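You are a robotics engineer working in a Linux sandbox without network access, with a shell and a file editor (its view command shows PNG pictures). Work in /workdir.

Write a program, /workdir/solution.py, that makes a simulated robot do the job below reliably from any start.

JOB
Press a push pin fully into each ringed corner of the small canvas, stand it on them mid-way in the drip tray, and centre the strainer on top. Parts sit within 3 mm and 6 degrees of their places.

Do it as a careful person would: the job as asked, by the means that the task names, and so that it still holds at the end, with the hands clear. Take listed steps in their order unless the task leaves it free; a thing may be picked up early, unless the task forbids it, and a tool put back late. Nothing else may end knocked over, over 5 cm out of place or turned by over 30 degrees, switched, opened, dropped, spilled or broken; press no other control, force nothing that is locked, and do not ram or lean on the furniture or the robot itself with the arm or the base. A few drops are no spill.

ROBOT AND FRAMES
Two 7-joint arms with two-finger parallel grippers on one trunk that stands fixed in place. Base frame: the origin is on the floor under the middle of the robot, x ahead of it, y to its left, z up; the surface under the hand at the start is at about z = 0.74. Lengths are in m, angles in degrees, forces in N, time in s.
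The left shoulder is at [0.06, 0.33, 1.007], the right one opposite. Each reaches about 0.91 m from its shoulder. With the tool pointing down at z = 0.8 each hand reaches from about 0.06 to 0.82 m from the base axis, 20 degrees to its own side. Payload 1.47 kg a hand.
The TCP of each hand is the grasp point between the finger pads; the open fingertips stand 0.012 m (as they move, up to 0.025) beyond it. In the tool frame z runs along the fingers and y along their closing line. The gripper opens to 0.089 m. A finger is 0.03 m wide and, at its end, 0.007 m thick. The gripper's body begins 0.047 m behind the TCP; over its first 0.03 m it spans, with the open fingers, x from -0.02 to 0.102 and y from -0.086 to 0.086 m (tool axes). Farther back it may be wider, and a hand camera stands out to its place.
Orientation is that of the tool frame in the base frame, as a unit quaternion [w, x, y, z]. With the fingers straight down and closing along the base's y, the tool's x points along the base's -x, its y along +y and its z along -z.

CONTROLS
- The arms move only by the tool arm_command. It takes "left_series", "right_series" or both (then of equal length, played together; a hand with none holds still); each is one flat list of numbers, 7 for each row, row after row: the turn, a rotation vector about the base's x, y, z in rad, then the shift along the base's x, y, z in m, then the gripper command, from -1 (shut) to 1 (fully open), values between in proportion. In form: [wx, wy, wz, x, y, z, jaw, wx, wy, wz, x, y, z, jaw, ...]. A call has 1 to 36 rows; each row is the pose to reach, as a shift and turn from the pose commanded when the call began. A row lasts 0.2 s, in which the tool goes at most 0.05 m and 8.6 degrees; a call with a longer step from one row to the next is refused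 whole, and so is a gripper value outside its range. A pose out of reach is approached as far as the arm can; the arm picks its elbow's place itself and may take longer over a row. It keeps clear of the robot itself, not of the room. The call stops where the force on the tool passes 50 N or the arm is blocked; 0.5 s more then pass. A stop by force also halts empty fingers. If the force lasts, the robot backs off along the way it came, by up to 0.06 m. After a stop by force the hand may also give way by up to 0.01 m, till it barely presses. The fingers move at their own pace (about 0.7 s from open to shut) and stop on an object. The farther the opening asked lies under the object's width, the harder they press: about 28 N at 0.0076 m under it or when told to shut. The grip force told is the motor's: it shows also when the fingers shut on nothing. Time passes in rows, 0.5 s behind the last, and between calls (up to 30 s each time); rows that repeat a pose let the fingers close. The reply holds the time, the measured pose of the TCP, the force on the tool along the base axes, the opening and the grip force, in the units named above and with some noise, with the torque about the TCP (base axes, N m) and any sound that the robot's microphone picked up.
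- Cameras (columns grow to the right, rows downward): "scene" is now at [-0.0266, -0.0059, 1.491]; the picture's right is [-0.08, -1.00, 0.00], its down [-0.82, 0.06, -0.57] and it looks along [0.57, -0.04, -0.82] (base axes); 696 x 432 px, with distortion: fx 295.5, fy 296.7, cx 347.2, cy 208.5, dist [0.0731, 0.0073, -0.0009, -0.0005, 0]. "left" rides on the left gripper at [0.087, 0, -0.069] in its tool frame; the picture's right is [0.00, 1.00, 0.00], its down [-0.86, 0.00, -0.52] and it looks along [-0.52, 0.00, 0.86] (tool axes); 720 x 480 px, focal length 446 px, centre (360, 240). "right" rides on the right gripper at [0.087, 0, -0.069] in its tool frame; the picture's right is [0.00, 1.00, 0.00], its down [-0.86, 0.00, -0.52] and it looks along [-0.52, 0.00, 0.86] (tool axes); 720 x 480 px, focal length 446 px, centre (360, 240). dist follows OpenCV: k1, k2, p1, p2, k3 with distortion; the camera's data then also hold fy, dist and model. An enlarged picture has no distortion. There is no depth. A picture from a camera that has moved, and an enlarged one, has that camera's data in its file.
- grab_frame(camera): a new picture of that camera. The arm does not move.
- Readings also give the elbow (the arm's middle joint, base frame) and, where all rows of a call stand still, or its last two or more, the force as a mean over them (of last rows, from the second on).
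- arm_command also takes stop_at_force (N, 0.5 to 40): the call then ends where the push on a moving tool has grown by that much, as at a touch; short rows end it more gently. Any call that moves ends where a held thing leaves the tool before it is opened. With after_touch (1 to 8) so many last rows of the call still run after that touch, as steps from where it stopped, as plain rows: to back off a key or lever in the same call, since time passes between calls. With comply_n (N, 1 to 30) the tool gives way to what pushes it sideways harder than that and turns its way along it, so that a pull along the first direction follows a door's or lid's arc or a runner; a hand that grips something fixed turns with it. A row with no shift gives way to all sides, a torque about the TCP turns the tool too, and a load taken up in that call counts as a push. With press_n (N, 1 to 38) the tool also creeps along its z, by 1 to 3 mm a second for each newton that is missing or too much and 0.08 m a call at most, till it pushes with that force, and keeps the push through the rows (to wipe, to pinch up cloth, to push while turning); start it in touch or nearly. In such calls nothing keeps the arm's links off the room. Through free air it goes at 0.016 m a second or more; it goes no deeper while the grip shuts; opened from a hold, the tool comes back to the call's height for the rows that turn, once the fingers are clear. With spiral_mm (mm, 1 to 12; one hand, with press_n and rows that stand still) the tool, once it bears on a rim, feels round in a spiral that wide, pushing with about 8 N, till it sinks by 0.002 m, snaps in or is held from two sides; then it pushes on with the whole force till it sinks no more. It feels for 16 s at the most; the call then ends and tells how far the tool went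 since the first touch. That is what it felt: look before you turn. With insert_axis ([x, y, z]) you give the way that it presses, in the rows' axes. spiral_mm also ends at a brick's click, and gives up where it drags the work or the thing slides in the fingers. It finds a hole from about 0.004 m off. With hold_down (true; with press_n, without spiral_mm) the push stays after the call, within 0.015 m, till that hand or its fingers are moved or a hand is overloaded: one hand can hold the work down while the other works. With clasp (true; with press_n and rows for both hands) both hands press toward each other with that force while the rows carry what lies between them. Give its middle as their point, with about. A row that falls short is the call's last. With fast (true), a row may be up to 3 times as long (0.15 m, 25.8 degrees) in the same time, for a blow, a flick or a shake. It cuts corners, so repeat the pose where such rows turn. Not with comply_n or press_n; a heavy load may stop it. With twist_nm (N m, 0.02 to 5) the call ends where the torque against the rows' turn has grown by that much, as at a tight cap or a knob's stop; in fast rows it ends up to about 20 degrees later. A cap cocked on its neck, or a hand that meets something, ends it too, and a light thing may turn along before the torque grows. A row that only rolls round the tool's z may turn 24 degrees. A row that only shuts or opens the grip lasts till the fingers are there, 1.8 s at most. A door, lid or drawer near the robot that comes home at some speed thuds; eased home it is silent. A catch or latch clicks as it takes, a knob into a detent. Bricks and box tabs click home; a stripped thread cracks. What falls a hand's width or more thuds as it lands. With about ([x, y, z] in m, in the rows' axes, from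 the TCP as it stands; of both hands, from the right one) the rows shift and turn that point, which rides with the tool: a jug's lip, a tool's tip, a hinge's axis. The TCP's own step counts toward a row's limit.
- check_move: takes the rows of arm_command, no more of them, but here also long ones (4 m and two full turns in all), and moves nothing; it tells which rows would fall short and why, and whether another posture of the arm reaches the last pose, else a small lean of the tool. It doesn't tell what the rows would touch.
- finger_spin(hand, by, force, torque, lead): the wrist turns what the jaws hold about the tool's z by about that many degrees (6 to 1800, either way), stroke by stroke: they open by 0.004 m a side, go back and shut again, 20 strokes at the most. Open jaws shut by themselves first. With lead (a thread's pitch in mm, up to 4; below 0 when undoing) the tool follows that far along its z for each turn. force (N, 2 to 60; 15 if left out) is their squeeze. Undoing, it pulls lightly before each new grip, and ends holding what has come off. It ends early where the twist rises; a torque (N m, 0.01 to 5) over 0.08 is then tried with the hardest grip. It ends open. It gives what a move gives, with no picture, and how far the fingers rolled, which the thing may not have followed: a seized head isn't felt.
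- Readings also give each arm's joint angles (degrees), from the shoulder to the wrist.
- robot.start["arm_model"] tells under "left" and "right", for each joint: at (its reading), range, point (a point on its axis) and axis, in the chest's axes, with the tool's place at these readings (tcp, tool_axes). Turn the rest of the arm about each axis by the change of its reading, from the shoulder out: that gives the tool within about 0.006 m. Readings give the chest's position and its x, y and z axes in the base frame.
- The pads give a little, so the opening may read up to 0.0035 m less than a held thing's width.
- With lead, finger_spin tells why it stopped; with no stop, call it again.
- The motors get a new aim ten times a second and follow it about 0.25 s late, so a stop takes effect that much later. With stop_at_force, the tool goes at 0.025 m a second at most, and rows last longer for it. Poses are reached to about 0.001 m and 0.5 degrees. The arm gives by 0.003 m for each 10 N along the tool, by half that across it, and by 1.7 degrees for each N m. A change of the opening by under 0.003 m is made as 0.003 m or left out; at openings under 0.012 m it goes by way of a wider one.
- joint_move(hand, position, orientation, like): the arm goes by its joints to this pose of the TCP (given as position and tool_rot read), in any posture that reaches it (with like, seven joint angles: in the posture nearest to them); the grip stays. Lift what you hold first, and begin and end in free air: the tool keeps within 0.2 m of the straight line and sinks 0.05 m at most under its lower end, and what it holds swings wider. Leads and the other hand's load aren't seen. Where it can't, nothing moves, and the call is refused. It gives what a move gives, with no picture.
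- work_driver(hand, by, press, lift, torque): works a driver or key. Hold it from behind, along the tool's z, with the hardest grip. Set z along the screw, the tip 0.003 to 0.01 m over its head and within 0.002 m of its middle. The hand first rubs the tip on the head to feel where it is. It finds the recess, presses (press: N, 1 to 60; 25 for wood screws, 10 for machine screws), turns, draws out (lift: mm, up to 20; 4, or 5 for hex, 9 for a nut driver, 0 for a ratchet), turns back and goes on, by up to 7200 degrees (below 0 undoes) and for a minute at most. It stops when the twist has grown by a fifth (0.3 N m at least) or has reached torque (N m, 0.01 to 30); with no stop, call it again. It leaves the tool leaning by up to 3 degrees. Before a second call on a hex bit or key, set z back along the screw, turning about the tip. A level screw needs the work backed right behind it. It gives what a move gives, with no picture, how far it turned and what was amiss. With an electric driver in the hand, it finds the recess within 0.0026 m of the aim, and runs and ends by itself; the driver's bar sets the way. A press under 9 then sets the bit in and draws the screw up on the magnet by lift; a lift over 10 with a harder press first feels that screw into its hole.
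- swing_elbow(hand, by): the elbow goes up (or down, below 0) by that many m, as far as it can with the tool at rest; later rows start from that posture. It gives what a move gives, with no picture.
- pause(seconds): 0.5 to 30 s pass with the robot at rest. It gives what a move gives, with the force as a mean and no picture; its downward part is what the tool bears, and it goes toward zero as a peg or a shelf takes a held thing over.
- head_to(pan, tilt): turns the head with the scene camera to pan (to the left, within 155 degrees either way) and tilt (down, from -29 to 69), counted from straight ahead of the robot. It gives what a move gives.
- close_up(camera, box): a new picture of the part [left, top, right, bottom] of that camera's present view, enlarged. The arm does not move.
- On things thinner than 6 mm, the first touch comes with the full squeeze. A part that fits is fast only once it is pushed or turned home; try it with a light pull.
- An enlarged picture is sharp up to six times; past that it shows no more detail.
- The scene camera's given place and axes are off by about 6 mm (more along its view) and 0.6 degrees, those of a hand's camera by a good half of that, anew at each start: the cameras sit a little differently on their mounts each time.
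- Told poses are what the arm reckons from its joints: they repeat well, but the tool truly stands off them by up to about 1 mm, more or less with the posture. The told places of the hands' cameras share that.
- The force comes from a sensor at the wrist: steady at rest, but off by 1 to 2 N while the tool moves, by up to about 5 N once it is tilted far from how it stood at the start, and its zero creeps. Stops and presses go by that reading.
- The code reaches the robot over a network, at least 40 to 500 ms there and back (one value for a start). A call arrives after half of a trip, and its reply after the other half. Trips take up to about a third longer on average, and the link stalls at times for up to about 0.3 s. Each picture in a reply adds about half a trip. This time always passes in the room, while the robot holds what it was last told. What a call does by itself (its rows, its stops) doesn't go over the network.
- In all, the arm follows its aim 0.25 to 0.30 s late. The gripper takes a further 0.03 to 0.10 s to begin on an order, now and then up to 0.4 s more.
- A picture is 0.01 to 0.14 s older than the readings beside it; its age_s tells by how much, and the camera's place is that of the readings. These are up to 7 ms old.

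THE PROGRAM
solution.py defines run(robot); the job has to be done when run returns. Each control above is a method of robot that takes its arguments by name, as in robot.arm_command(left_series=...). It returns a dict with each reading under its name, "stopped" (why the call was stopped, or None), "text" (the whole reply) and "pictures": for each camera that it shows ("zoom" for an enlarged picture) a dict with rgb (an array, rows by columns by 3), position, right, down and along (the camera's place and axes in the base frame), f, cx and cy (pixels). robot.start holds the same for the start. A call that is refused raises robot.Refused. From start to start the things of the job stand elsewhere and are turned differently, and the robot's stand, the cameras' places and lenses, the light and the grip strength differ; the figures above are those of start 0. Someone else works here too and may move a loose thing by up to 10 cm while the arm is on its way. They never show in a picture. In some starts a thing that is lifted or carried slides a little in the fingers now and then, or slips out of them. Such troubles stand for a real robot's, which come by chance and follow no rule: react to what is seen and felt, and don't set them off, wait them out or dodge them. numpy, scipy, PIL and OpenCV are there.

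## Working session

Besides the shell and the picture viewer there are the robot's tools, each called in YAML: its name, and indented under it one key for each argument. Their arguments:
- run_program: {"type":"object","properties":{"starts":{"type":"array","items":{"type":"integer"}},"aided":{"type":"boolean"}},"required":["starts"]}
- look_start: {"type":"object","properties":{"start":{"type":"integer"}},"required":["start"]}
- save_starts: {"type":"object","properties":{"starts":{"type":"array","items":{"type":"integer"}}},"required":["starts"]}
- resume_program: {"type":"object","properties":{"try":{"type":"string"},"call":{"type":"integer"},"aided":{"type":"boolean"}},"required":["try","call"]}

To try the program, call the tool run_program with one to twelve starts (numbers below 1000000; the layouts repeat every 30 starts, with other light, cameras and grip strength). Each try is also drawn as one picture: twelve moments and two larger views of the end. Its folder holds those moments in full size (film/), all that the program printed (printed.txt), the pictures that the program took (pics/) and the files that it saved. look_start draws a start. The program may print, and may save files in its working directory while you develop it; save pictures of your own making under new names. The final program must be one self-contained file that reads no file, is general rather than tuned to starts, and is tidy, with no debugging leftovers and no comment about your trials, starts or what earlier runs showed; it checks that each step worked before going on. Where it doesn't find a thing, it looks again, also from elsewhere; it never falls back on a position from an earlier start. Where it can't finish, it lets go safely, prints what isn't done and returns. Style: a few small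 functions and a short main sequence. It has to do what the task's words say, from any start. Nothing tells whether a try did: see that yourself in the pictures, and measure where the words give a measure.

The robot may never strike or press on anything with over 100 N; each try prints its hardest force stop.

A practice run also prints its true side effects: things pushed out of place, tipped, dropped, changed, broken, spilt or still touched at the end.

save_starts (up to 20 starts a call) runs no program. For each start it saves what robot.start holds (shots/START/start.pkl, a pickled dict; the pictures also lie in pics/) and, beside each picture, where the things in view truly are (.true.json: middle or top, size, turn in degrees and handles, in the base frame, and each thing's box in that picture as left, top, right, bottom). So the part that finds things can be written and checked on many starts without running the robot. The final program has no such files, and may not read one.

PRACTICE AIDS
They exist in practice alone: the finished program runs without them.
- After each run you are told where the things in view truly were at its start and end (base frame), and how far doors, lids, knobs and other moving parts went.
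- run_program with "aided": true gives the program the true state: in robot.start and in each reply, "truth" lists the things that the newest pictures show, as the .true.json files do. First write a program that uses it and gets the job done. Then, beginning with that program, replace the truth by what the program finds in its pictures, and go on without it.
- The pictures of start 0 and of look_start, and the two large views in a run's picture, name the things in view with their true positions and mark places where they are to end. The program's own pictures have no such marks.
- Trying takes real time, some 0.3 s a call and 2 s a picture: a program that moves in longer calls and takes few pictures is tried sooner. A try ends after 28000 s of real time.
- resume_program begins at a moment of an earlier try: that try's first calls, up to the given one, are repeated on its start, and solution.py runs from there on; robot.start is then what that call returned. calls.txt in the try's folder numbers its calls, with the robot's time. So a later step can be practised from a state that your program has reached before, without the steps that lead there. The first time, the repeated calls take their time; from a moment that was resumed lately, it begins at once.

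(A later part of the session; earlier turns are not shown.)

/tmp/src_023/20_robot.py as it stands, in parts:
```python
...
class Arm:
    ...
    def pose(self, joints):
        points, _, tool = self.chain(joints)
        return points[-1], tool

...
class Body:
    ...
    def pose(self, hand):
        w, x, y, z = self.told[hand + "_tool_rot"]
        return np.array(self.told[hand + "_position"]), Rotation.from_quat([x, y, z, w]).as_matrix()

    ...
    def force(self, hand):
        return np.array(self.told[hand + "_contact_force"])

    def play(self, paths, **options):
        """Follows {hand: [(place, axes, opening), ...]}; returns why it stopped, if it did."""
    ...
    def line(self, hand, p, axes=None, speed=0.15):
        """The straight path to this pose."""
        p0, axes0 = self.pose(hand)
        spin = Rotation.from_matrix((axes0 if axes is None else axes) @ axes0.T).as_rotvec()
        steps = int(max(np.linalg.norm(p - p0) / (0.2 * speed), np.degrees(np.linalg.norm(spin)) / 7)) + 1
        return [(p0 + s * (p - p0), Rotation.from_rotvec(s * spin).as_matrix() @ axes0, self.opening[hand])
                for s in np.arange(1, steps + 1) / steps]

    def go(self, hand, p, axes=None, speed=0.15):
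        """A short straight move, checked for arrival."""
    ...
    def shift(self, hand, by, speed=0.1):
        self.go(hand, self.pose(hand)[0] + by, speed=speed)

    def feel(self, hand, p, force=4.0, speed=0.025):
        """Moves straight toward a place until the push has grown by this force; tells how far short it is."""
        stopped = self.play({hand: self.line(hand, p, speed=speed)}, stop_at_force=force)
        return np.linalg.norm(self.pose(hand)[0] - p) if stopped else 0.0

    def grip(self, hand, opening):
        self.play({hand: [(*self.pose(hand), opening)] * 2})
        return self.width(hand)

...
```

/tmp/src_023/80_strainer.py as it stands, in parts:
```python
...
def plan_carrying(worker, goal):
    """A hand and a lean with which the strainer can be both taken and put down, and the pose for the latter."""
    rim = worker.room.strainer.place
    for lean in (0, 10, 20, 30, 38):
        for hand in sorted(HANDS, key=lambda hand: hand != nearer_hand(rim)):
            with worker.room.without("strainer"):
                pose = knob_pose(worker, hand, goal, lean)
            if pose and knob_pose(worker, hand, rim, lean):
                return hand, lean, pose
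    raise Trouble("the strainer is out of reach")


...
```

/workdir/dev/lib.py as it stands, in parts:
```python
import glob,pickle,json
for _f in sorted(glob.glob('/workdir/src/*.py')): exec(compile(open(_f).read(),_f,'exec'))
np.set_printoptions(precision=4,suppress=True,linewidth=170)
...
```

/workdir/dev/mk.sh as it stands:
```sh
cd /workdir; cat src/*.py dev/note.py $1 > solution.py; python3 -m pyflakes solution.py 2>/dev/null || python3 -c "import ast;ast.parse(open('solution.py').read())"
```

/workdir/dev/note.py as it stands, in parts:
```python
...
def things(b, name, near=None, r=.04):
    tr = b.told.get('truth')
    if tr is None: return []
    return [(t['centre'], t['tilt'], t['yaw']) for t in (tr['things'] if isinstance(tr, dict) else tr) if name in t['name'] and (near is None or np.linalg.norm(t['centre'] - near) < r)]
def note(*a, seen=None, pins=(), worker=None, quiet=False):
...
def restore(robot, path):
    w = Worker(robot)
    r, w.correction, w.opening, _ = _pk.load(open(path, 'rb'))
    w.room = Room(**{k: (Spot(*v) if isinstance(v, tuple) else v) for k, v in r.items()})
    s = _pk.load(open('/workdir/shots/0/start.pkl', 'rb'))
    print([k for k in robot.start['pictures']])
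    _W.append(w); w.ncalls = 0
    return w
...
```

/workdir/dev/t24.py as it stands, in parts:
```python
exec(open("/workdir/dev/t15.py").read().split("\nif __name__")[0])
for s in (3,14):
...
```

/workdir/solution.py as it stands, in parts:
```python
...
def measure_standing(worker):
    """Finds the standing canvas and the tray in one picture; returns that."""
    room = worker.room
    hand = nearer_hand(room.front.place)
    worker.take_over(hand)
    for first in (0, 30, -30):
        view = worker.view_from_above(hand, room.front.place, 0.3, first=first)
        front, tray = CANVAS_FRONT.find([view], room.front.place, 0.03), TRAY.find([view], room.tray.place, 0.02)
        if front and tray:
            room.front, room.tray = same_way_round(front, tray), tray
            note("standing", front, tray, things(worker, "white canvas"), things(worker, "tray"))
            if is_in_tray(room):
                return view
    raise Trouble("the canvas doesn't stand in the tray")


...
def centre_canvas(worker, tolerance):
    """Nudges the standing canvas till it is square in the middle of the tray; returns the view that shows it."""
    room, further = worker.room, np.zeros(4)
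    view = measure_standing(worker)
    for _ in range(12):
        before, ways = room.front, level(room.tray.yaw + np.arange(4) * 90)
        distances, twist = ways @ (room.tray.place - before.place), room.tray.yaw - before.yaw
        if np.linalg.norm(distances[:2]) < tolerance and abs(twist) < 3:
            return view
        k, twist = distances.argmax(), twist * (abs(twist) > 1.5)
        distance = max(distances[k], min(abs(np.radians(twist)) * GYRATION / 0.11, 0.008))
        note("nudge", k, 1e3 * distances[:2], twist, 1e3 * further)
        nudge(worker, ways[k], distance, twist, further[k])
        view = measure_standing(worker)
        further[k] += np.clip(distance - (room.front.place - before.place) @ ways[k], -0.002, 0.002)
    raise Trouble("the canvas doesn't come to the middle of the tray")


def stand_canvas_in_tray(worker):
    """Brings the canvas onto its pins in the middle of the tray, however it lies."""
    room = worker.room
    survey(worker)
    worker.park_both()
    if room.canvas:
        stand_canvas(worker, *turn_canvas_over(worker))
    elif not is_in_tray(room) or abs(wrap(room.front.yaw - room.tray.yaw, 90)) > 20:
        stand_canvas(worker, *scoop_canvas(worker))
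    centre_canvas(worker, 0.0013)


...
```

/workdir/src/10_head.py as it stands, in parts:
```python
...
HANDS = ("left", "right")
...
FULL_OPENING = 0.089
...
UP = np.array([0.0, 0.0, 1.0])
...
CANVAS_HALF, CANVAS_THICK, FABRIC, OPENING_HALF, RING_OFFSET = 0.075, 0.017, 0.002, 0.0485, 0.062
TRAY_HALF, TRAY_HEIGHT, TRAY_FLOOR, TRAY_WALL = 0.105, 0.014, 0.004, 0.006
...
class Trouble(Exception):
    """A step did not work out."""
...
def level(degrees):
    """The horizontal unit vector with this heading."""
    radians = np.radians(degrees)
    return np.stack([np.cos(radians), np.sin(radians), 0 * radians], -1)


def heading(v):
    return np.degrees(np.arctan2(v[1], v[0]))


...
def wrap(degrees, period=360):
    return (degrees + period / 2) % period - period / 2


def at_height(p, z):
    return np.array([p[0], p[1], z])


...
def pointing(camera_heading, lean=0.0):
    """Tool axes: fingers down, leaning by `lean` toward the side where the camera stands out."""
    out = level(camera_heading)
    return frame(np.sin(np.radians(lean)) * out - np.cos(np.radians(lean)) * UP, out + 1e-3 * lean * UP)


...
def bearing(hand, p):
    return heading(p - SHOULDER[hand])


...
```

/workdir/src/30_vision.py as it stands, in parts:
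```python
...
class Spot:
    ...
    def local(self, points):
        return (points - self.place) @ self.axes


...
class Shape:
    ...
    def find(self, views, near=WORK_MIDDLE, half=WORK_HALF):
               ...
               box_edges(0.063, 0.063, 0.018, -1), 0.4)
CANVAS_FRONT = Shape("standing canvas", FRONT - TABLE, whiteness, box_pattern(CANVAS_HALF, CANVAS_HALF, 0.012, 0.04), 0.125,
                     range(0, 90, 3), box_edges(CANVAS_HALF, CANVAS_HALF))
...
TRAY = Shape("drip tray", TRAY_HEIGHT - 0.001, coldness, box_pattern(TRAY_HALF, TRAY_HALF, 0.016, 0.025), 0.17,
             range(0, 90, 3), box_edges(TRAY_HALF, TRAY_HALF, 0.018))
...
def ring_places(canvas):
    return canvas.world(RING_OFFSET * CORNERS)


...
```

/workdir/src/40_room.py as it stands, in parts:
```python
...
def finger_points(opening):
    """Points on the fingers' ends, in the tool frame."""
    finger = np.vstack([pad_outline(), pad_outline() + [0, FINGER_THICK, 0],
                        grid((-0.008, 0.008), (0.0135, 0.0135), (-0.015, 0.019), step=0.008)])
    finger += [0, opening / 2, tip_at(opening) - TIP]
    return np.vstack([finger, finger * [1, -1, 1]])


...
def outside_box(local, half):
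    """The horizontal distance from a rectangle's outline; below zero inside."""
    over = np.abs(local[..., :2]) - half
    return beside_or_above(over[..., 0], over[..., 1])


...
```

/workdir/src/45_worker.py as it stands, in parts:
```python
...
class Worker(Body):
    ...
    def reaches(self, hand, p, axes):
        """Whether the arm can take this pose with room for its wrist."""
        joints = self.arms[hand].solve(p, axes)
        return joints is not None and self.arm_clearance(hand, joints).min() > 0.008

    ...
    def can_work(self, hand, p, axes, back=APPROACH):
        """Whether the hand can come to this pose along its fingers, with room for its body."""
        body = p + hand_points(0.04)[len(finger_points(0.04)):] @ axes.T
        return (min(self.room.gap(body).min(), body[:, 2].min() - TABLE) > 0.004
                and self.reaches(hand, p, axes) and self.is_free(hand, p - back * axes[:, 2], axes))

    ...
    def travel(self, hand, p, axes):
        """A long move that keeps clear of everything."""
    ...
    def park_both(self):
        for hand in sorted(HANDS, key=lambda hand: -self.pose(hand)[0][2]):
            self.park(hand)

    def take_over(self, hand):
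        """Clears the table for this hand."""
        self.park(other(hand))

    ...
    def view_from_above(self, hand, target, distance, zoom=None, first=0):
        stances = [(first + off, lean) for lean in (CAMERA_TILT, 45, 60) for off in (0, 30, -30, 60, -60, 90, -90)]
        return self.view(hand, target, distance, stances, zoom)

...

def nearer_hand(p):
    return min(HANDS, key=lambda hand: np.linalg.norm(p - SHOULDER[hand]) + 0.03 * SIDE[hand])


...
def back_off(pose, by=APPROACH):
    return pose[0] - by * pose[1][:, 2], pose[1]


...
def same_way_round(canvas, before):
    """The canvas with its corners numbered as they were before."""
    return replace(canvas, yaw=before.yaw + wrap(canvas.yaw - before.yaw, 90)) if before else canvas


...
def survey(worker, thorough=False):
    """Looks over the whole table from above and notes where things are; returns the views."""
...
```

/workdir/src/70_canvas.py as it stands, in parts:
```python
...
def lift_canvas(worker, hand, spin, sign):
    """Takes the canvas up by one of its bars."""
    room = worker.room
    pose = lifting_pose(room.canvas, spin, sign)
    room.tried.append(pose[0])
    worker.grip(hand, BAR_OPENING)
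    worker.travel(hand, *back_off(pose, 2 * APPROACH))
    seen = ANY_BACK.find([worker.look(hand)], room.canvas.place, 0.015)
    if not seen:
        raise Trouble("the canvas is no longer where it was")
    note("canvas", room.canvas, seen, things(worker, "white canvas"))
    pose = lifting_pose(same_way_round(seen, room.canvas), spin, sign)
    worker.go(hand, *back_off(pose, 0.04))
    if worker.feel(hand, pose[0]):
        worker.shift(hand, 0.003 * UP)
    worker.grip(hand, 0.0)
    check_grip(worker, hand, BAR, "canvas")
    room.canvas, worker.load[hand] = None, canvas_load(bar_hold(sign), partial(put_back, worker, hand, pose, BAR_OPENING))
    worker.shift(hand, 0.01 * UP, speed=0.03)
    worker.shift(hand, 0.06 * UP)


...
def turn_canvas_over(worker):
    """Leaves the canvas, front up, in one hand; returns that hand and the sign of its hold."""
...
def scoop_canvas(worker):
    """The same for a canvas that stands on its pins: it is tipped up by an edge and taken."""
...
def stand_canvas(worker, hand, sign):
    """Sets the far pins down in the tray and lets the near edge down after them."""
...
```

```bash
cd /workdir && cat > src/75_centre.py <<'EOF'


# ---------------------------------------------------------------- centring the canvas

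GYRATION = 2 * RING_OFFSET ** 2


def is_in_tray(room):
    return outside_box(room.tray.local(ring_places(room.front)), TRAY_HALF).max() < -TRAY_WALL - 0.004


def measure_standing(worker):
    """Finds the standing canvas and the tray in one picture; returns that."""
    room = worker.room
    hand = by_nearness(room.front.place)[0]
    worker.take_over(hand)
    for first in (0, 30, -30):
        view = worker.view_from_above(hand, room.front.place, 0.3, first=first)
        front, tray = CANVAS_FRONT.find([view], room.front.place, 0.03), TRAY.find([view], room.tray.place, 0.02)
        if front and tray:
            room.front, room.tray = same_way_round(front, tray), tray
            note("standing", front, tray, things(worker, "white canvas"), things(worker, "tray"))
            if is_in_tray(room):
                return view
    raise Trouble("the canvas doesn't stand in the tray")


def pushing_pose(worker, point, way):
    """A hand, and its pose, in which the shut fingers touch this point of the canvas's top edge from outside; or None."""
    outline = (finger_points(0.0)[:, None] - np.outer(np.linspace(0, 0.008, 9), UP)).reshape(-1, 3)
    for lean in (0, 15, 30):
        for hand in by_nearness(point):
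            for off in sorted(wrap(heading(way) - bearing(hand, point) + np.arange(4) * 90), key=abs):
                axes = pointing(bearing(hand, point) + off, lean)
                tips = outline @ axes.T
                tips = tips[tips[:, 2] < tips[:, 2].min() + 0.0105]
                foremost = tips[tips @ way > (tips @ way).max() - 0.001].mean(0)
                contact = at_height(foremost + way * ((tips - foremost) @ way).max(), tips[:, 2].max())
                if worker.can_work(hand, point - contact - 0.03 * way, axes) and worker.reaches(hand, point - contact, axes):
                    return hand, point - contact, axes
    return None


def dragging_pose(worker, point):
    """A hand, and its pose, in which the shut fingertips stand on this point."""
    for lean in (0, 15, 30, 42):
        for hand in by_nearness(point):
            axes = pointing(bearing(hand, point), lean)
            tips = finger_points(0.0) @ axes.T
            place = point - tips[tips[:, 2] < tips[:, 2].min() + 0.0003].mean(0)
            if worker.can_work(hand, place, axes):
                return hand, place, axes
    raise Trouble("the canvas is out of reach")


def nudge(worker, way, distance, twist, further):
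    """Moves the canvas this far, off its middle so that it also turns by about `twist`.

    It is pushed by its side or, where that is out of reach, drawn along by the bar on the other side.
    """
    front, across = worker.room.front, np.cross(UP, way)
    aside = np.clip(-np.radians(twist) * GYRATION / distance, -0.055, 0.055)
    skew = np.radians(wrap(front.yaw - heading(way), 90))
    middle = front.place + aside * (across - np.tan(skew) * way)
    pushing = pushing_pose(worker, middle - CANVAS_HALF / np.cos(skew) * way, way)
    hand, place, axes = pushing or dragging_pose(worker, middle + (CANVAS_HALF - 0.02) / np.cos(skew) * way)
    start = place - 0.01 * way if pushing else place + 0.004 * UP
    stroke = (distance * (1 + aside ** 2 / GYRATION) + further) * way
    worker.take_over(hand)
    worker.travel(hand, *back_off((start, axes)))
    worker.grip(hand, 0.0)
    worker.go(hand, start + 0.015 * UP, axes)
    if not pushing:
        worker.feel(hand, place - 0.004 * UP, 2.0, speed=0.008)
        note("drag", worker.force(hand), 1e3 * (worker.pose(hand)[0] - place))
        worker.play({hand: worker.line(hand, worker.pose(hand)[0] + stroke, speed=0.012)})
        note("drag", worker.force(hand), 1e3 * (worker.pose(hand)[0] - place))
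        worker.shift(hand, 0.008 * UP, speed=0.03)
    elif worker.feel(hand, start) == 0:
        worker.feel(hand, place + stroke, 6.0, speed=0.012)
        worker.shift(hand, -0.006 * way, speed=0.03)
    worker.go(hand, *back_off(worker.pose(hand)))


def centre_canvas(worker, tolerance):
    """Nudges the standing canvas till it is square in the middle of the tray; returns the view that shows it."""
    room, further = worker.room, np.zeros(4)
    view = measure_standing(worker)
    for _ in range(14):
        before, ways = room.front, level(room.tray.yaw + np.arange(4) * 90)
        distances, twist = ways @ (room.tray.place - before.place), room.tray.yaw - before.yaw
        if np.linalg.norm(distances[:2]) < tolerance and abs(twist) < 3:
            return view
        k, twist = distances.argmax(), twist * (abs(twist) > 1.5)
        distance = max(distances[k], min(abs(np.radians(twist)) * GYRATION / 0.11, 0.008))
        note("nudge", k, 1e3 * distances[:2], twist, 1e3 * further)
        nudge(worker, ways[k], distance, twist, further[k])
        view = measure_standing(worker)
        further[k] += np.clip(distance - (room.front.place - before.place) @ ways[k], -0.002, 0.002)
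    raise Trouble("the canvas doesn't come to the middle of the tray")


def stand_canvas_in_tray(worker):
    """Brings the canvas onto its pins in the middle of the tray, however it lies."""
    room = worker.room
    survey(worker)
    worker.park_both()
    if room.canvas:
        stand_canvas(worker, *turn_canvas_over(worker))
    elif not is_in_tray(room) or abs(wrap(room.front.yaw - room.tray.yaw, 90)) > 20:
        stand_canvas(worker, *scoop_canvas(worker))
    centre_canvas(worker, 0.0013)
EOF
python3 - <<'EOF'
import re,glob
def sub(f, a, b):
    s = open(f).read(); assert s.count(a) == 1, (f, a, s.count(a)); open(f, 'w').write(s.replace(a, b))
sub('/workdir/src/45_worker.py', '''def nearer_hand(p):
    return min(HANDS, key=''', '''def by_nearness(p):
    return sorted(HANDS, key=''')
sub('/workdir/src/80_strainer.py', "sorted(HANDS, key=lambda hand: hand != nearer_hand(rim))", "by_nearness(rim)")
for f in glob.glob('/workdir/src/*.py')+['/workdir/dev/t15.py']:
    s=open(f).read(); open(f,'w').write(re.sub(r'nearer_hand\(([\w.]+)\)', r'by_nearness(\1)[0]', s))
EOF
cat > dev/f9.py <<'EOF'
def run(robot):
    w = restore(robot, '/workdir/runs/023_start2/centred.pkl')
    s = _pk.load(open('/workdir/shots/2/start.pkl', 'rb'))
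    robot.start['pictures'] = {**s['pictures'], **robot.start['pictures']}
    w.opening = {h: FULL_OPENING for h in HANDS}
    measure_standing(w)
    for a, d, tw in [(0, .005, 0), (180, .005, 0), (180, .002, 0), (0, .006, 3), (180, .004, -3), (0, .012, 0), (180, .012, 0), (90, .003, 0), (-90, .003, 0)]:
        f = w.room.front; way = level(a)
        nudge(w, way, d, tw, 0)
        measure_standing(w)
        note('RES', a, d, tw, 1e3 * (w.room.front.place - f.place), round(w.room.front.yaw - f.yaw, 1), w.room.tray)
EOF
sh dev/mk.sh dev/f9.py; grep checkpoint runs/023_start2/log.txt
```

```text
[31 64s r71] checkpoint ready
[356 543s r626] checkpoint pins
[429 675s r781] checkpoint centred
```

```bash
cd /workdir && ls && wc -l src/*.py && cat dev/f9.py && cat src/75_centre.py
```

```text
dev
pics
runs
shots
solution.py
src
start0
  122 src/10_head.py
  222 src/20_robot.py
  238 src/30_vision.py
  164 src/35_pinvision.py
   56 src/37_held.py
  121 src/40_room.py
  241 src/45_worker.py
   68 src/50_grasp.py
  300 src/60_pins.py
  223 src/70_canvas.py
  112 src/75_centre.py
   84 src/80_strainer.py
   38 src/90_main.py
 1989 total
def run(robot):
    w = restore(robot, '/workdir/runs/023_start2/centred.pkl')
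    s = _pk.load(open('/workdir/shots/2/start.pkl', 'rb'))
    robot.start['pictures'] = {**s['pictures'], **robot.start['pictures']}
    w.opening = {h: FULL_OPENING for h in HANDS}
    measure_standing(w)
    for a, d, tw in [(0, .005, 0), (180, .005, 0), (180, .002, 0), (0, .006, 3), (180, .004, -3), (0, .012, 0), (180, .012, 0), (90, .003, 0), (-90, .003, 0)]:
        f = w.room.front; way = level(a)
        nudge(w, way, d, tw, 0)
        measure_standing(w)
        note('RES', a, d, tw, 1e3 * (w.room.front.place - f.place), round(w.room.front.yaw - f.yaw, 1), w.room.tray)


# ---------------------------------------------------------------- centring the canvas

GYRATION = 2 * RING_OFFSET ** 2


def is_in_tray(room):
    return outside_box(room.tray.local(ring_places(room.front)), TRAY_HALF).max() < -TRAY_WALL - 0.004


def measure_standing(worker):
    """Finds the standing canvas and the tray in one picture; returns that."""
    room = worker.room
    hand = by_nearness(room.front.place)[0]
    worker.take_over(hand)
    for first in (0, 30, -30):
        view = worker.view_from_above(hand, room.front.place, 0.3, first=first)
        front, tray = CANVAS_FRONT.find([view], room.front.place, 0.03), TRAY.find([view], room.tray.place, 0.02)
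        if front and tray:
            room.front, room.tray = same_way_round(front, tray), tray
            note("standing", front, tray, things(worker, "white canvas"), things(worker, "tray"))
            if is_in_tray(room):
                return view
    raise Trouble("the canvas doesn't stand in the tray")


def pushing_pose(worker, point, way):
    """A hand, and its pose, in which the shut fingers touch this point of the canvas's top edge from outside; or None."""
    outline = (finger_points(0.0)[:, None] - np.outer(np.linspace(0, 0.008, 9), UP)).reshape(-1, 3)
    for lean in (0, 15, 30):
        for hand in by_nearness(point):
            for off in sorted(wrap(heading(way) - bearing(hand, point) + np.arange(4) * 90), key=abs):
                axes = pointing(bearing(hand, point) + off, lean)
                tips = outline @ axes.T
                tips = tips[tips[:, 2] < tips[:, 2].min() + 0.0105]
                foremost = tips[tips @ way > (tips @ way).max() - 0.001].mean(0)
                contact = at_height(foremost + way * ((tips - foremost) @ way).max(), tips[:, 2].max())
                if worker.can_work(hand, point - contact - 0.03 * way, axes) and worker.reaches(hand, point - contact, axes):
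                    return hand, point - contact, axes
    return None


def dragging_pose(worker, point):
    """A hand, and its pose, in which the shut fingertips stand on this point."""
    for lean in (0, 15, 30, 42):
        for hand in by_nearness(point):
            axes = pointing(bearing(hand, point), lean)
            tips = finger_points(0.0) @ axes.T
            place = point - tips[tips[:, 2] < tips[:, 2].min() + 0.0003].mean(0)
            if worker.can_work(hand, place, axes):
                return hand, place, axes
    raise Trouble("the canvas is out of reach")


def nudge(worker, way, distance, twist, further):
    """Moves the canvas this far, off its middle so that it also turns by about `twist`.

    It is pushed by its side or, where that is out of reach, drawn along by the bar on the other side.
    """
    front, across = worker.room.front, np.cross(UP, way)
    aside = np.clip(-np.radians(twist) * GYRATION / distance, -0.055, 0.055)
    skew = np.radians(wrap(front.yaw - heading(way), 90))
    middle = front.place + aside * (across - np.tan(skew) * way)
    pushing = pushing_pose(worker, middle - CANVAS_HALF / np.cos(skew) * way, way)
    hand, place, axes = pushing or dragging_pose(worker, middle + (CANVAS_HALF - 0.02) / np.cos(skew) * way)
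    start = place - 0.01 * way if pushing else place + 0.004 * UP
    stroke = (distance * (1 + aside ** 2 / GYRATION) + further) * way
    worker.take_over(hand)
    worker.travel(hand, *back_off((start, axes)))
    worker.grip(hand, 0.0)
    worker.go(hand, start + 0.015 * UP, axes)
    if not pushing:
        worker.feel(hand, place - 0.004 * UP, 2.0, speed=0.008)
        note("drag", worker.force(hand), 1e3 * (worker.pose(hand)[0] - place))
        worker.play({hand: worker.line(hand, worker.pose(hand)[0] + stroke, speed=0.012)})
        note("drag", worker.force(hand), 1e3 * (worker.pose(hand)[0] - place))
        worker.shift(hand, 0.008 * UP, speed=0.03)
    elif worker.feel(hand, start) == 0:
        worker.feel(hand, place + stroke, 6.0, speed=0.012)
        worker.shift(hand, -0.006 * way, speed=0.03)
    worker.go(hand, *back_off(worker.pose(hand)))


def centre_canvas(worker, tolerance):
    """Nudges the standing canvas till it is square in the middle of the tray; returns the view that shows it."""
    room, further = worker.room, np.zeros(4)
    view = measure_standing(worker)
    for _ in range(14):
        before, ways = room.front, level(room.tray.yaw + np.arange(4) * 90)
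        distances, twist = ways @ (room.tray.place - before.place), room.tray.yaw - before.yaw
        if np.linalg.norm(distances[:2]) < tolerance and abs(twist) < 3:
            return view
        k, twist = distances.argmax(), twist * (abs(twist) > 1.5)
        distance = max(distances[k], min(abs(np.radians(twist)) * GYRATION / 0.11, 0.008))
        note("nudge", k, 1e3 * distances[:2], twist, 1e3 * further)
        nudge(worker, ways[k], distance, twist, further[k])
        view = measure_standing(worker)
        further[k] += np.clip(distance - (room.front.place - before.place) @ ways[k], -0.002, 0.002)
    raise Trouble("the canvas doesn't come to the middle of the tray")


def stand_canvas_in_tray(worker):
    """Brings the canvas onto its pins in the middle of the tray, however it lies."""
    room = worker.room
    survey(worker)
    worker.park_both()
    if room.canvas:
        stand_canvas(worker, *turn_canvas_over(worker))
    elif not is_in_tray(room) or abs(wrap(room.front.yaw - room.tray.yaw, 90)) > 20:
        stand_canvas(worker, *scoop_canvas(worker))
    centre_canvas(worker, 0.0013)
```

```bash
cd /workdir && cat src/10_head.py src/20_robot.py
```

```text
"""Press four push pins into a canvas, stand it in the drip tray and put the strainer on top."""
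from contextlib import contextmanager, suppress
from dataclasses import dataclass, field, replace
from functools import cached_property, partial

import cv2
import numpy as np
from scipy import ndimage
from scipy.optimize import least_squares
from scipy.spatial.transform import Rotation

HANDS = ("left", "right")
SIDE = {"left": 1.0, "right": -1.0}
SHOULDER = {hand: np.array([0.06, 0.33 * SIDE[hand], 1.007]) for hand in HANDS}
CAMERA_IN_TOOL = np.array([0.087, 0.0, -0.069])
CAMERA_TILT = 31.2
FULL_OPENING = 0.089
FINGER_HALF, FINGER_THICK, TIP = 0.0155, 0.007, 0.025
PLAY, APPROACH, HOVER, PRESS_STEP = 0.004, 0.06, 0.03, 0.0015
MAX_LEAN = 33
MAX_STRETCH = 0.643
# The table may stand against a wall on the left, with little room for the arm.
WALL_Y, MAX_ELBOW_Y, ARM_BULK = 0.5, 0.352, 0.125
UP = np.array([0.0, 0.0, 1.0])

TABLE = 0.74
CANVAS_HALF, CANVAS_THICK, FABRIC, OPENING_HALF, RING_OFFSET = 0.075, 0.017, 0.002, 0.0485, 0.062
TRAY_HALF, TRAY_HEIGHT, TRAY_FLOOR, TRAY_WALL = 0.105, 0.014, 0.004, 0.006
CORK_HALF, CORK_HEIGHT = (0.075, 0.022), 0.020
STRAINER_RADIUS, STRAINER_BOWL, STRAINER_RIM, STRAINER_HEIGHT, KNOB = 0.029, 0.0245, 0.0203, 0.034, 0.012
LEAFLET_HALF, LEAFLET_DEPTH, LEAFLET_HEIGHT = 0.21, 0.19, 0.265
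PIN_LENGTH, PIN_RADIUS, NEEDLE = 0.020, 0.0075, 0.009
FRONT = TABLE + TRAY_FLOOR + PIN_LENGTH + CANVAS_THICK
# Collar, waist and head of a pin: from, to (along the needle, from its root) and radius.
PIN_PARTS = ((-0.003, 0.0, 0.0075), (-0.017, -0.003, 0.0052), (-0.020, -0.017, 0.007))
WORK_MIDDLE, WORK_HALF = np.array([0.57, 0.0, TABLE]), 0.36
# Rounds of looking over the table: how the cameras are turned, and where each looks.
SURVEYS = ((0, {"right": [(0.42, -0.06), (0.68, -0.16)], "left": [(0.68, 0.08), (0.45, 0.16)]}),
           (40, {"right": [(0.55, -0.25), (0.75, -0.05)], "left": [(0.55, 0.05)]}))
CORNERS = np.array([[1, 1, 0], [-1, 1, 0], [-1, -1, 0], [1, -1, 0]])


class Trouble(Exception):
    """A step did not work out."""


# ---------------------------------------------------------------- geometry

def unit(v):
    return np.asarray(v, float) / np.linalg.norm(v, axis=-1, keepdims=True)


def turn(axis, degrees):
    return Rotation.from_rotvec(unit(axis) * np.radians(degrees)).as_matrix()


def level(degrees):
    """The horizontal unit vector with this heading."""
    radians = np.radians(degrees)
    return np.stack([np.cos(radians), np.sin(radians), 0 * radians], -1)


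def heading(v):
    return np.degrees(np.arctan2(v[1], v[0]))


def angle(a, b):
    return np.degrees(np.arccos(np.clip(unit(a) @ unit(b), -1, 1)))


def wrap(degrees, period=360):
    return (degrees + period / 2) % period - period / 2


def at_height(p, z):
    return np.array([p[0], p[1], z])


def swing(a, b):
    """The shortest rotation that takes direction a to direction b."""
    axis = np.cross(a, b)
    return turn(axis, angle(a, b)) if np.linalg.norm(axis) > 1e-9 else np.eye(3)


def frame(z, x):
    """Axes with this z and with x as near to the given one as can be."""
    z = unit(z)
    y = unit(np.cross(z, x))
    return np.column_stack([np.cross(y, z), y, z])


def square_to(z):
    """Any axes with this z."""
    return frame(z, level(0) if abs(z[2]) > 0.95 else UP)


def grid(*ranges, step):
    """Points that fill a box, at most `step` apart."""
    ticks = [np.linspace(a, b, int(np.ceil(abs(b - a) / step - 1e-6)) + 1) for a, b in ranges]
    return np.stack(np.meshgrid(*ticks), -1).reshape(-1, len(ranges))


def pointing(camera_heading, lean=0.0):
    """Tool axes: fingers down, leaning by `lean` toward the side where the camera stands out."""
    out = level(camera_heading)
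    return frame(np.sin(np.radians(lean)) * out - np.cos(np.radians(lean)) * UP, out + 1e-3 * lean * UP)


def other(hand):
    return HANDS[1 - HANDS.index(hand)]


def bearing(hand, p):
    return heading(p - SHOULDER[hand])


def stretch(hand, p, axes):
    """How far the wrist is from the shoulder at this pose; the arm is straight at 0.649 m."""
    back = SHOULDER[hand] - (p - 0.247 * axes[:, 2])
    along = back @ axes[:, 2]
    return np.hypot(along, np.linalg.norm(back - along * axes[:, 2]) - 0.076)


# ---------------------------------------------------------------- the robot

class View:
    """A picture with its camera's place and axes (right, down, along)."""

    def __init__(self, picture, correction=np.zeros(6)):
        self.picture = picture
        self.rgb = picture["rgb"].astype(np.float32)
        axes = Rotation.from_matrix(np.column_stack([picture[k] for k in ("right", "down", "along")]))
        self.place = picture["position"] + axes.apply(correction[:3])
        self.axes = (axes * Rotation.from_rotvec(correction[3:])).as_matrix()
        self.focal = picture["f"]
        self.centre = np.array([picture["cx"], picture["cy"]]) - 0.5

    def pixel(self, points):
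        local = (points - self.place) @ self.axes
        return self.centre + self.focal * local[..., :2] / np.maximum(local[..., 2:], 1e-3)

    def ray(self, pixels):
        flat = (np.asarray(pixels, float) - self.centre) / self.focal
        return flat @ self.axes[:, :2].T + self.axes[:, 2]

    def on_level(self, pixels, z):
        ray = self.ray(pixels)
        return self.place + ray * (z - self.place[2]) / ray[..., 2:]

    def past_fingers(self):
        """The picture with NaN where the open fingers may hide the scene."""
        if self.focal > 600:
            return self.rgb
        rows, columns = np.indices(self.rgb.shape[:2])
        across = np.abs(columns - self.centre[0]) / self.focal
        hidden = ((rows - self.centre[1]) / self.focal > 0.12) & (across > 0.3)
        dark = cv2.dilate((self.rgb.max(2) < 62).astype(np.uint8), np.ones((7, 7))) > 0
        return np.where((hidden & dark)[..., None], np.float32(np.nan), self.rgb)

    def sample(self, image, points):
        """The image's values where these points are seen; NaN outside of the picture."""
        u, v = np.moveaxis(self.pixel(points).astype(np.float32), -1, 0)
        return cv2.remap(image, u, v, cv2.INTER_LINEAR, borderValue=(np.nan,) * 3)


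class Arm:
    """Kinematics of one arm, from the model that the robot gives."""

    def __init__(self, hand, start):
        model = start["arm_model"][hand]
        self.hand = hand
        self.zero = np.array(model["at"])
        self.limits = np.array(model["range"]).T + [[6], [-6]]
        self.points = np.array(model["point"] + [model["tcp"]]) + start["chest position"]
        self.joint_axes = unit(model["axis"])
        self.tool = Rotation.from_matrix(np.array(model["tool_axes"]).T).as_matrix()

    def chain(self, joints):
        """The joints' places with the TCP last, the joints' axes, and the tool's axes."""
        turns = Rotation.from_rotvec(self.joint_axes * np.radians(joints - self.zero)[:, None]).as_matrix()
        points, axes, total = [self.points[0]], [], np.eye(3)
        for k in range(7):
            axes.append(total @ self.joint_axes[k])
            total = total @ turns[k]
            points.append(points[-1] + total @ (self.points[k + 1] - self.points[k]))
        return np.array(points), np.array(axes), total @ self.tool

    def pose(self, joints):
        points, _, tool = self.chain(joints)
        return points[-1], tool

    def solve(self, p, tool):
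        """Joint angles for this pose with the wrist bent and the elbow as upright as the wall allows, or None."""
        if stretch(self.hand, p, tool) > MAX_STRETCH:
            return None
        toward = bearing(self.hand, p - 0.247 * tool[:, 2])
        twist = wrap(heading(swing(tool[:, 2], -UP) @ tool[:, 0]) - toward)
        joints, tuck = np.array([-SIDE[self.hand] * toward, 10, 0, 100, 0, 70, SIDE[self.hand] * twist]), 0.0
        for step in range(50):
            points, axes, now = self.chain(joints)
            error = np.r_[p - points[-1], 0.3 * Rotation.from_matrix(tool @ now.T).as_rotvec()]
            if step > 5 and np.abs(error).max() < 3e-4:
                if points[3, 1] < MAX_ELBOW_Y + 0.003:
                    return joints if abs(joints[2]) < 45 and joints[3] < 168 and joints[5] > 15 else None
                tuck = 1.0
            wanted = np.radians(np.clip(joints, *self.limits) - joints)
            firmness = np.where(np.abs(joints - self.limits).min(0) < 0.01, 3.0, 0.004)
            wanted[2], firmness[2] = -np.radians(joints[2]), 0.008 * (1 - tuck)
            effects = np.vstack([np.cross(axes, points[-1] - points[:7]).T, 0.3 * axes.T, np.diag(firmness),
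                                 tuck * np.cross(axes, points[3] - points[:7])[:, 1] * (np.arange(7) < 3)])
            change = np.linalg.lstsq(effects, np.r_[error, firmness * wanted, tuck * (MAX_ELBOW_Y - points[3, 1])],
                                     rcond=None)[0]
            joints = np.clip(joints + np.degrees(change) / max(1, np.abs(change).max() / 0.4), *self.limits)
        return None


class Body:
    """Absolute motions, grips and pictures on top of the robot's controls."""

    def __init__(self, robot):
        self.robot = robot
        self.told = dict(robot.start)
        self.arms = {hand: Arm(hand, robot.start) for hand in HANDS}
        self.opening = {hand: FULL_OPENING for hand in HANDS}
        self.correction = {hand: np.zeros(6) for hand in HANDS}

    def call(self, control, **arguments):
        reply = getattr(self.robot, control)(**arguments)
        self.told.update(reply)
        return reply

    def pose(self, hand):
        w, x, y, z = self.told[hand + "_tool_rot"]
        return np.array(self.told[hand + "_position"]), Rotation.from_quat([x, y, z, w]).as_matrix()

    def width(self, hand):
        return self.told[hand + "_gripper_width"]

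    def joints(self, hand):
        return np.array(self.told[hand + "_joint angles"])

    def force(self, hand):
        return np.array(self.told[hand + "_contact_force"])

    def play(self, paths, **options):
        """Follows {hand: [(place, axes, opening), ...]}; returns why it stopped, if it did."""
        length = max(map(len, paths.values()))
        for first in range(0, length, 36):
            series = {}
            for hand, path in paths.items():
                p0, axes0 = self.pose(hand)
                rows = []
                for p, axes, opening in (path + path[-1:] * length)[first:min(first + 36, length)]:
                    rows += [*Rotation.from_matrix(axes @ axes0.T).as_rotvec(), *(p - p0),
                             2 * opening / FULL_OPENING - 1]
                    self.opening[hand] = opening
                series[hand + "_series"] = [float(value) for value in rows]
            stopped = self.call("arm_command", **series, **options)["stopped"]
            if stopped:
                return stopped
        return None

    def line(self, hand, p, axes=None, speed=0.15):
        """The straight path to this pose."""
        p0, axes0 = self.pose(hand)
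        spin = Rotation.from_matrix((axes0 if axes is None else axes) @ axes0.T).as_rotvec()
        steps = int(max(np.linalg.norm(p - p0) / (0.2 * speed), np.degrees(np.linalg.norm(spin)) / 7)) + 1
        return [(p0 + s * (p - p0), Rotation.from_rotvec(s * spin).as_matrix() @ axes0, self.opening[hand])
                for s in np.arange(1, steps + 1) / steps]

    def go(self, hand, p, axes=None, speed=0.15):
        """A short straight move, checked for arrival."""
        axes = self.pose(hand)[1] if axes is None else axes
        for _ in range(3):
            stopped = self.play({hand: self.line(hand, p, axes, speed)})
            if self.is_at(hand, p, axes):
                return
            if stopped:
                break
        raise Trouble(f"the {hand} hand did not get to its place ({stopped or 'out of reach'})")

    def settle(self, hand, p, axes):
        """Takes out what is left of the error after a move."""
        for _ in range(3):
            if np.linalg.norm(self.pose(hand)[0] - p) > 0.0006:
                self.play({hand: [(p, axes, self.opening[hand])]})

    def by_joints(self, hand, joints):
        """A move through free air to this posture, in legs that turn no joint very far."""
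        arm, legs = self.arms[hand], int(np.abs(joints - self.joints(hand)).max() / 130) + 1
        for posture in np.linspace(self.joints(hand), joints, legs + 1)[1:]:
            p, axes = arm.pose(posture)
            x, y, z, w = Rotation.from_matrix(axes).as_quat()
            try:
                stopped = self.call("joint_move", hand=hand, position=p.tolist(), orientation=[w, x, y, z],
                                    like=posture.tolist())["stopped"]
            except self.robot.Refused:
                steps = np.linspace(self.joints(hand), posture, int(np.abs(posture - self.joints(hand)).sum() / 2.5) + 3)
                stopped = self.play({hand: [(*arm.pose(step), self.opening[hand]) for step in steps[1:]]})
            if stopped:
                raise Trouble(f"the {hand} arm was held up on its way ({stopped})")

    def is_at(self, hand, p, axes):
        now, now_axes = self.pose(hand)
        return (np.linalg.norm(now - p) < 0.002
                and Rotation.from_matrix(axes @ now_axes.T).magnitude() < np.radians(1.2))

    def shift(self, hand, by, speed=0.1):
        self.go(hand, self.pose(hand)[0] + by, speed=speed)

    def feel(self, hand, p, force=4.0, speed=0.025):
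        """Moves straight toward a place until the push has grown by this force; tells how far short it is."""
        stopped = self.play({hand: self.line(hand, p, speed=speed)}, stop_at_force=force)
        return np.linalg.norm(self.pose(hand)[0] - p) if stopped else 0.0

    def grip(self, hand, opening):
        self.play({hand: [(*self.pose(hand), opening)] * 2})
        return self.width(hand)

    def look(self, hand, at=None, zoom=6.0):
        """A picture from this hand's camera; with `at`, enlarged around that point."""
        if at is None:
            picture = self.call("grab_frame", camera=hand)["pictures"][hand]
        else:
            p, axes = self.pose(hand)
            tilt = np.radians(CAMERA_TILT)
            along = axes @ [-np.sin(tilt), 0, np.cos(tilt)]
            wide = View(dict(rgb=np.zeros(0), position=p + axes @ CAMERA_IN_TOOL, along=along,
                             right=axes[:, 1], down=np.cross(along, axes[:, 1]),
                             **{k: self.robot.start["pictures"][hand][k] for k in ("f", "cx", "cy")}),
                        self.correction[hand])
            size = np.array(self.robot.start["pictures"][hand]["rgb"].shape[1::-1])
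            half = size / 2 / zoom
            middle = np.clip(wide.pixel(at), half, size - half)
            box = [int(round(value)) for value in (*(middle - half), *(middle + half))]
            picture = self.call("close_up", camera=hand, box=box)["pictures"]["zoom"]
        return View(picture, self.correction[hand])


def camera_pose(target, distance, camera_heading, lean=CAMERA_TILT):
    """The tool's pose at which its camera looks at the target from this distance."""
    axes = pointing(camera_heading, lean)
    along = pointing(camera_heading, lean - CAMERA_TILT)[:, 2]
    return target - distance * along - axes @ CAMERA_IN_TOOL, axes
```

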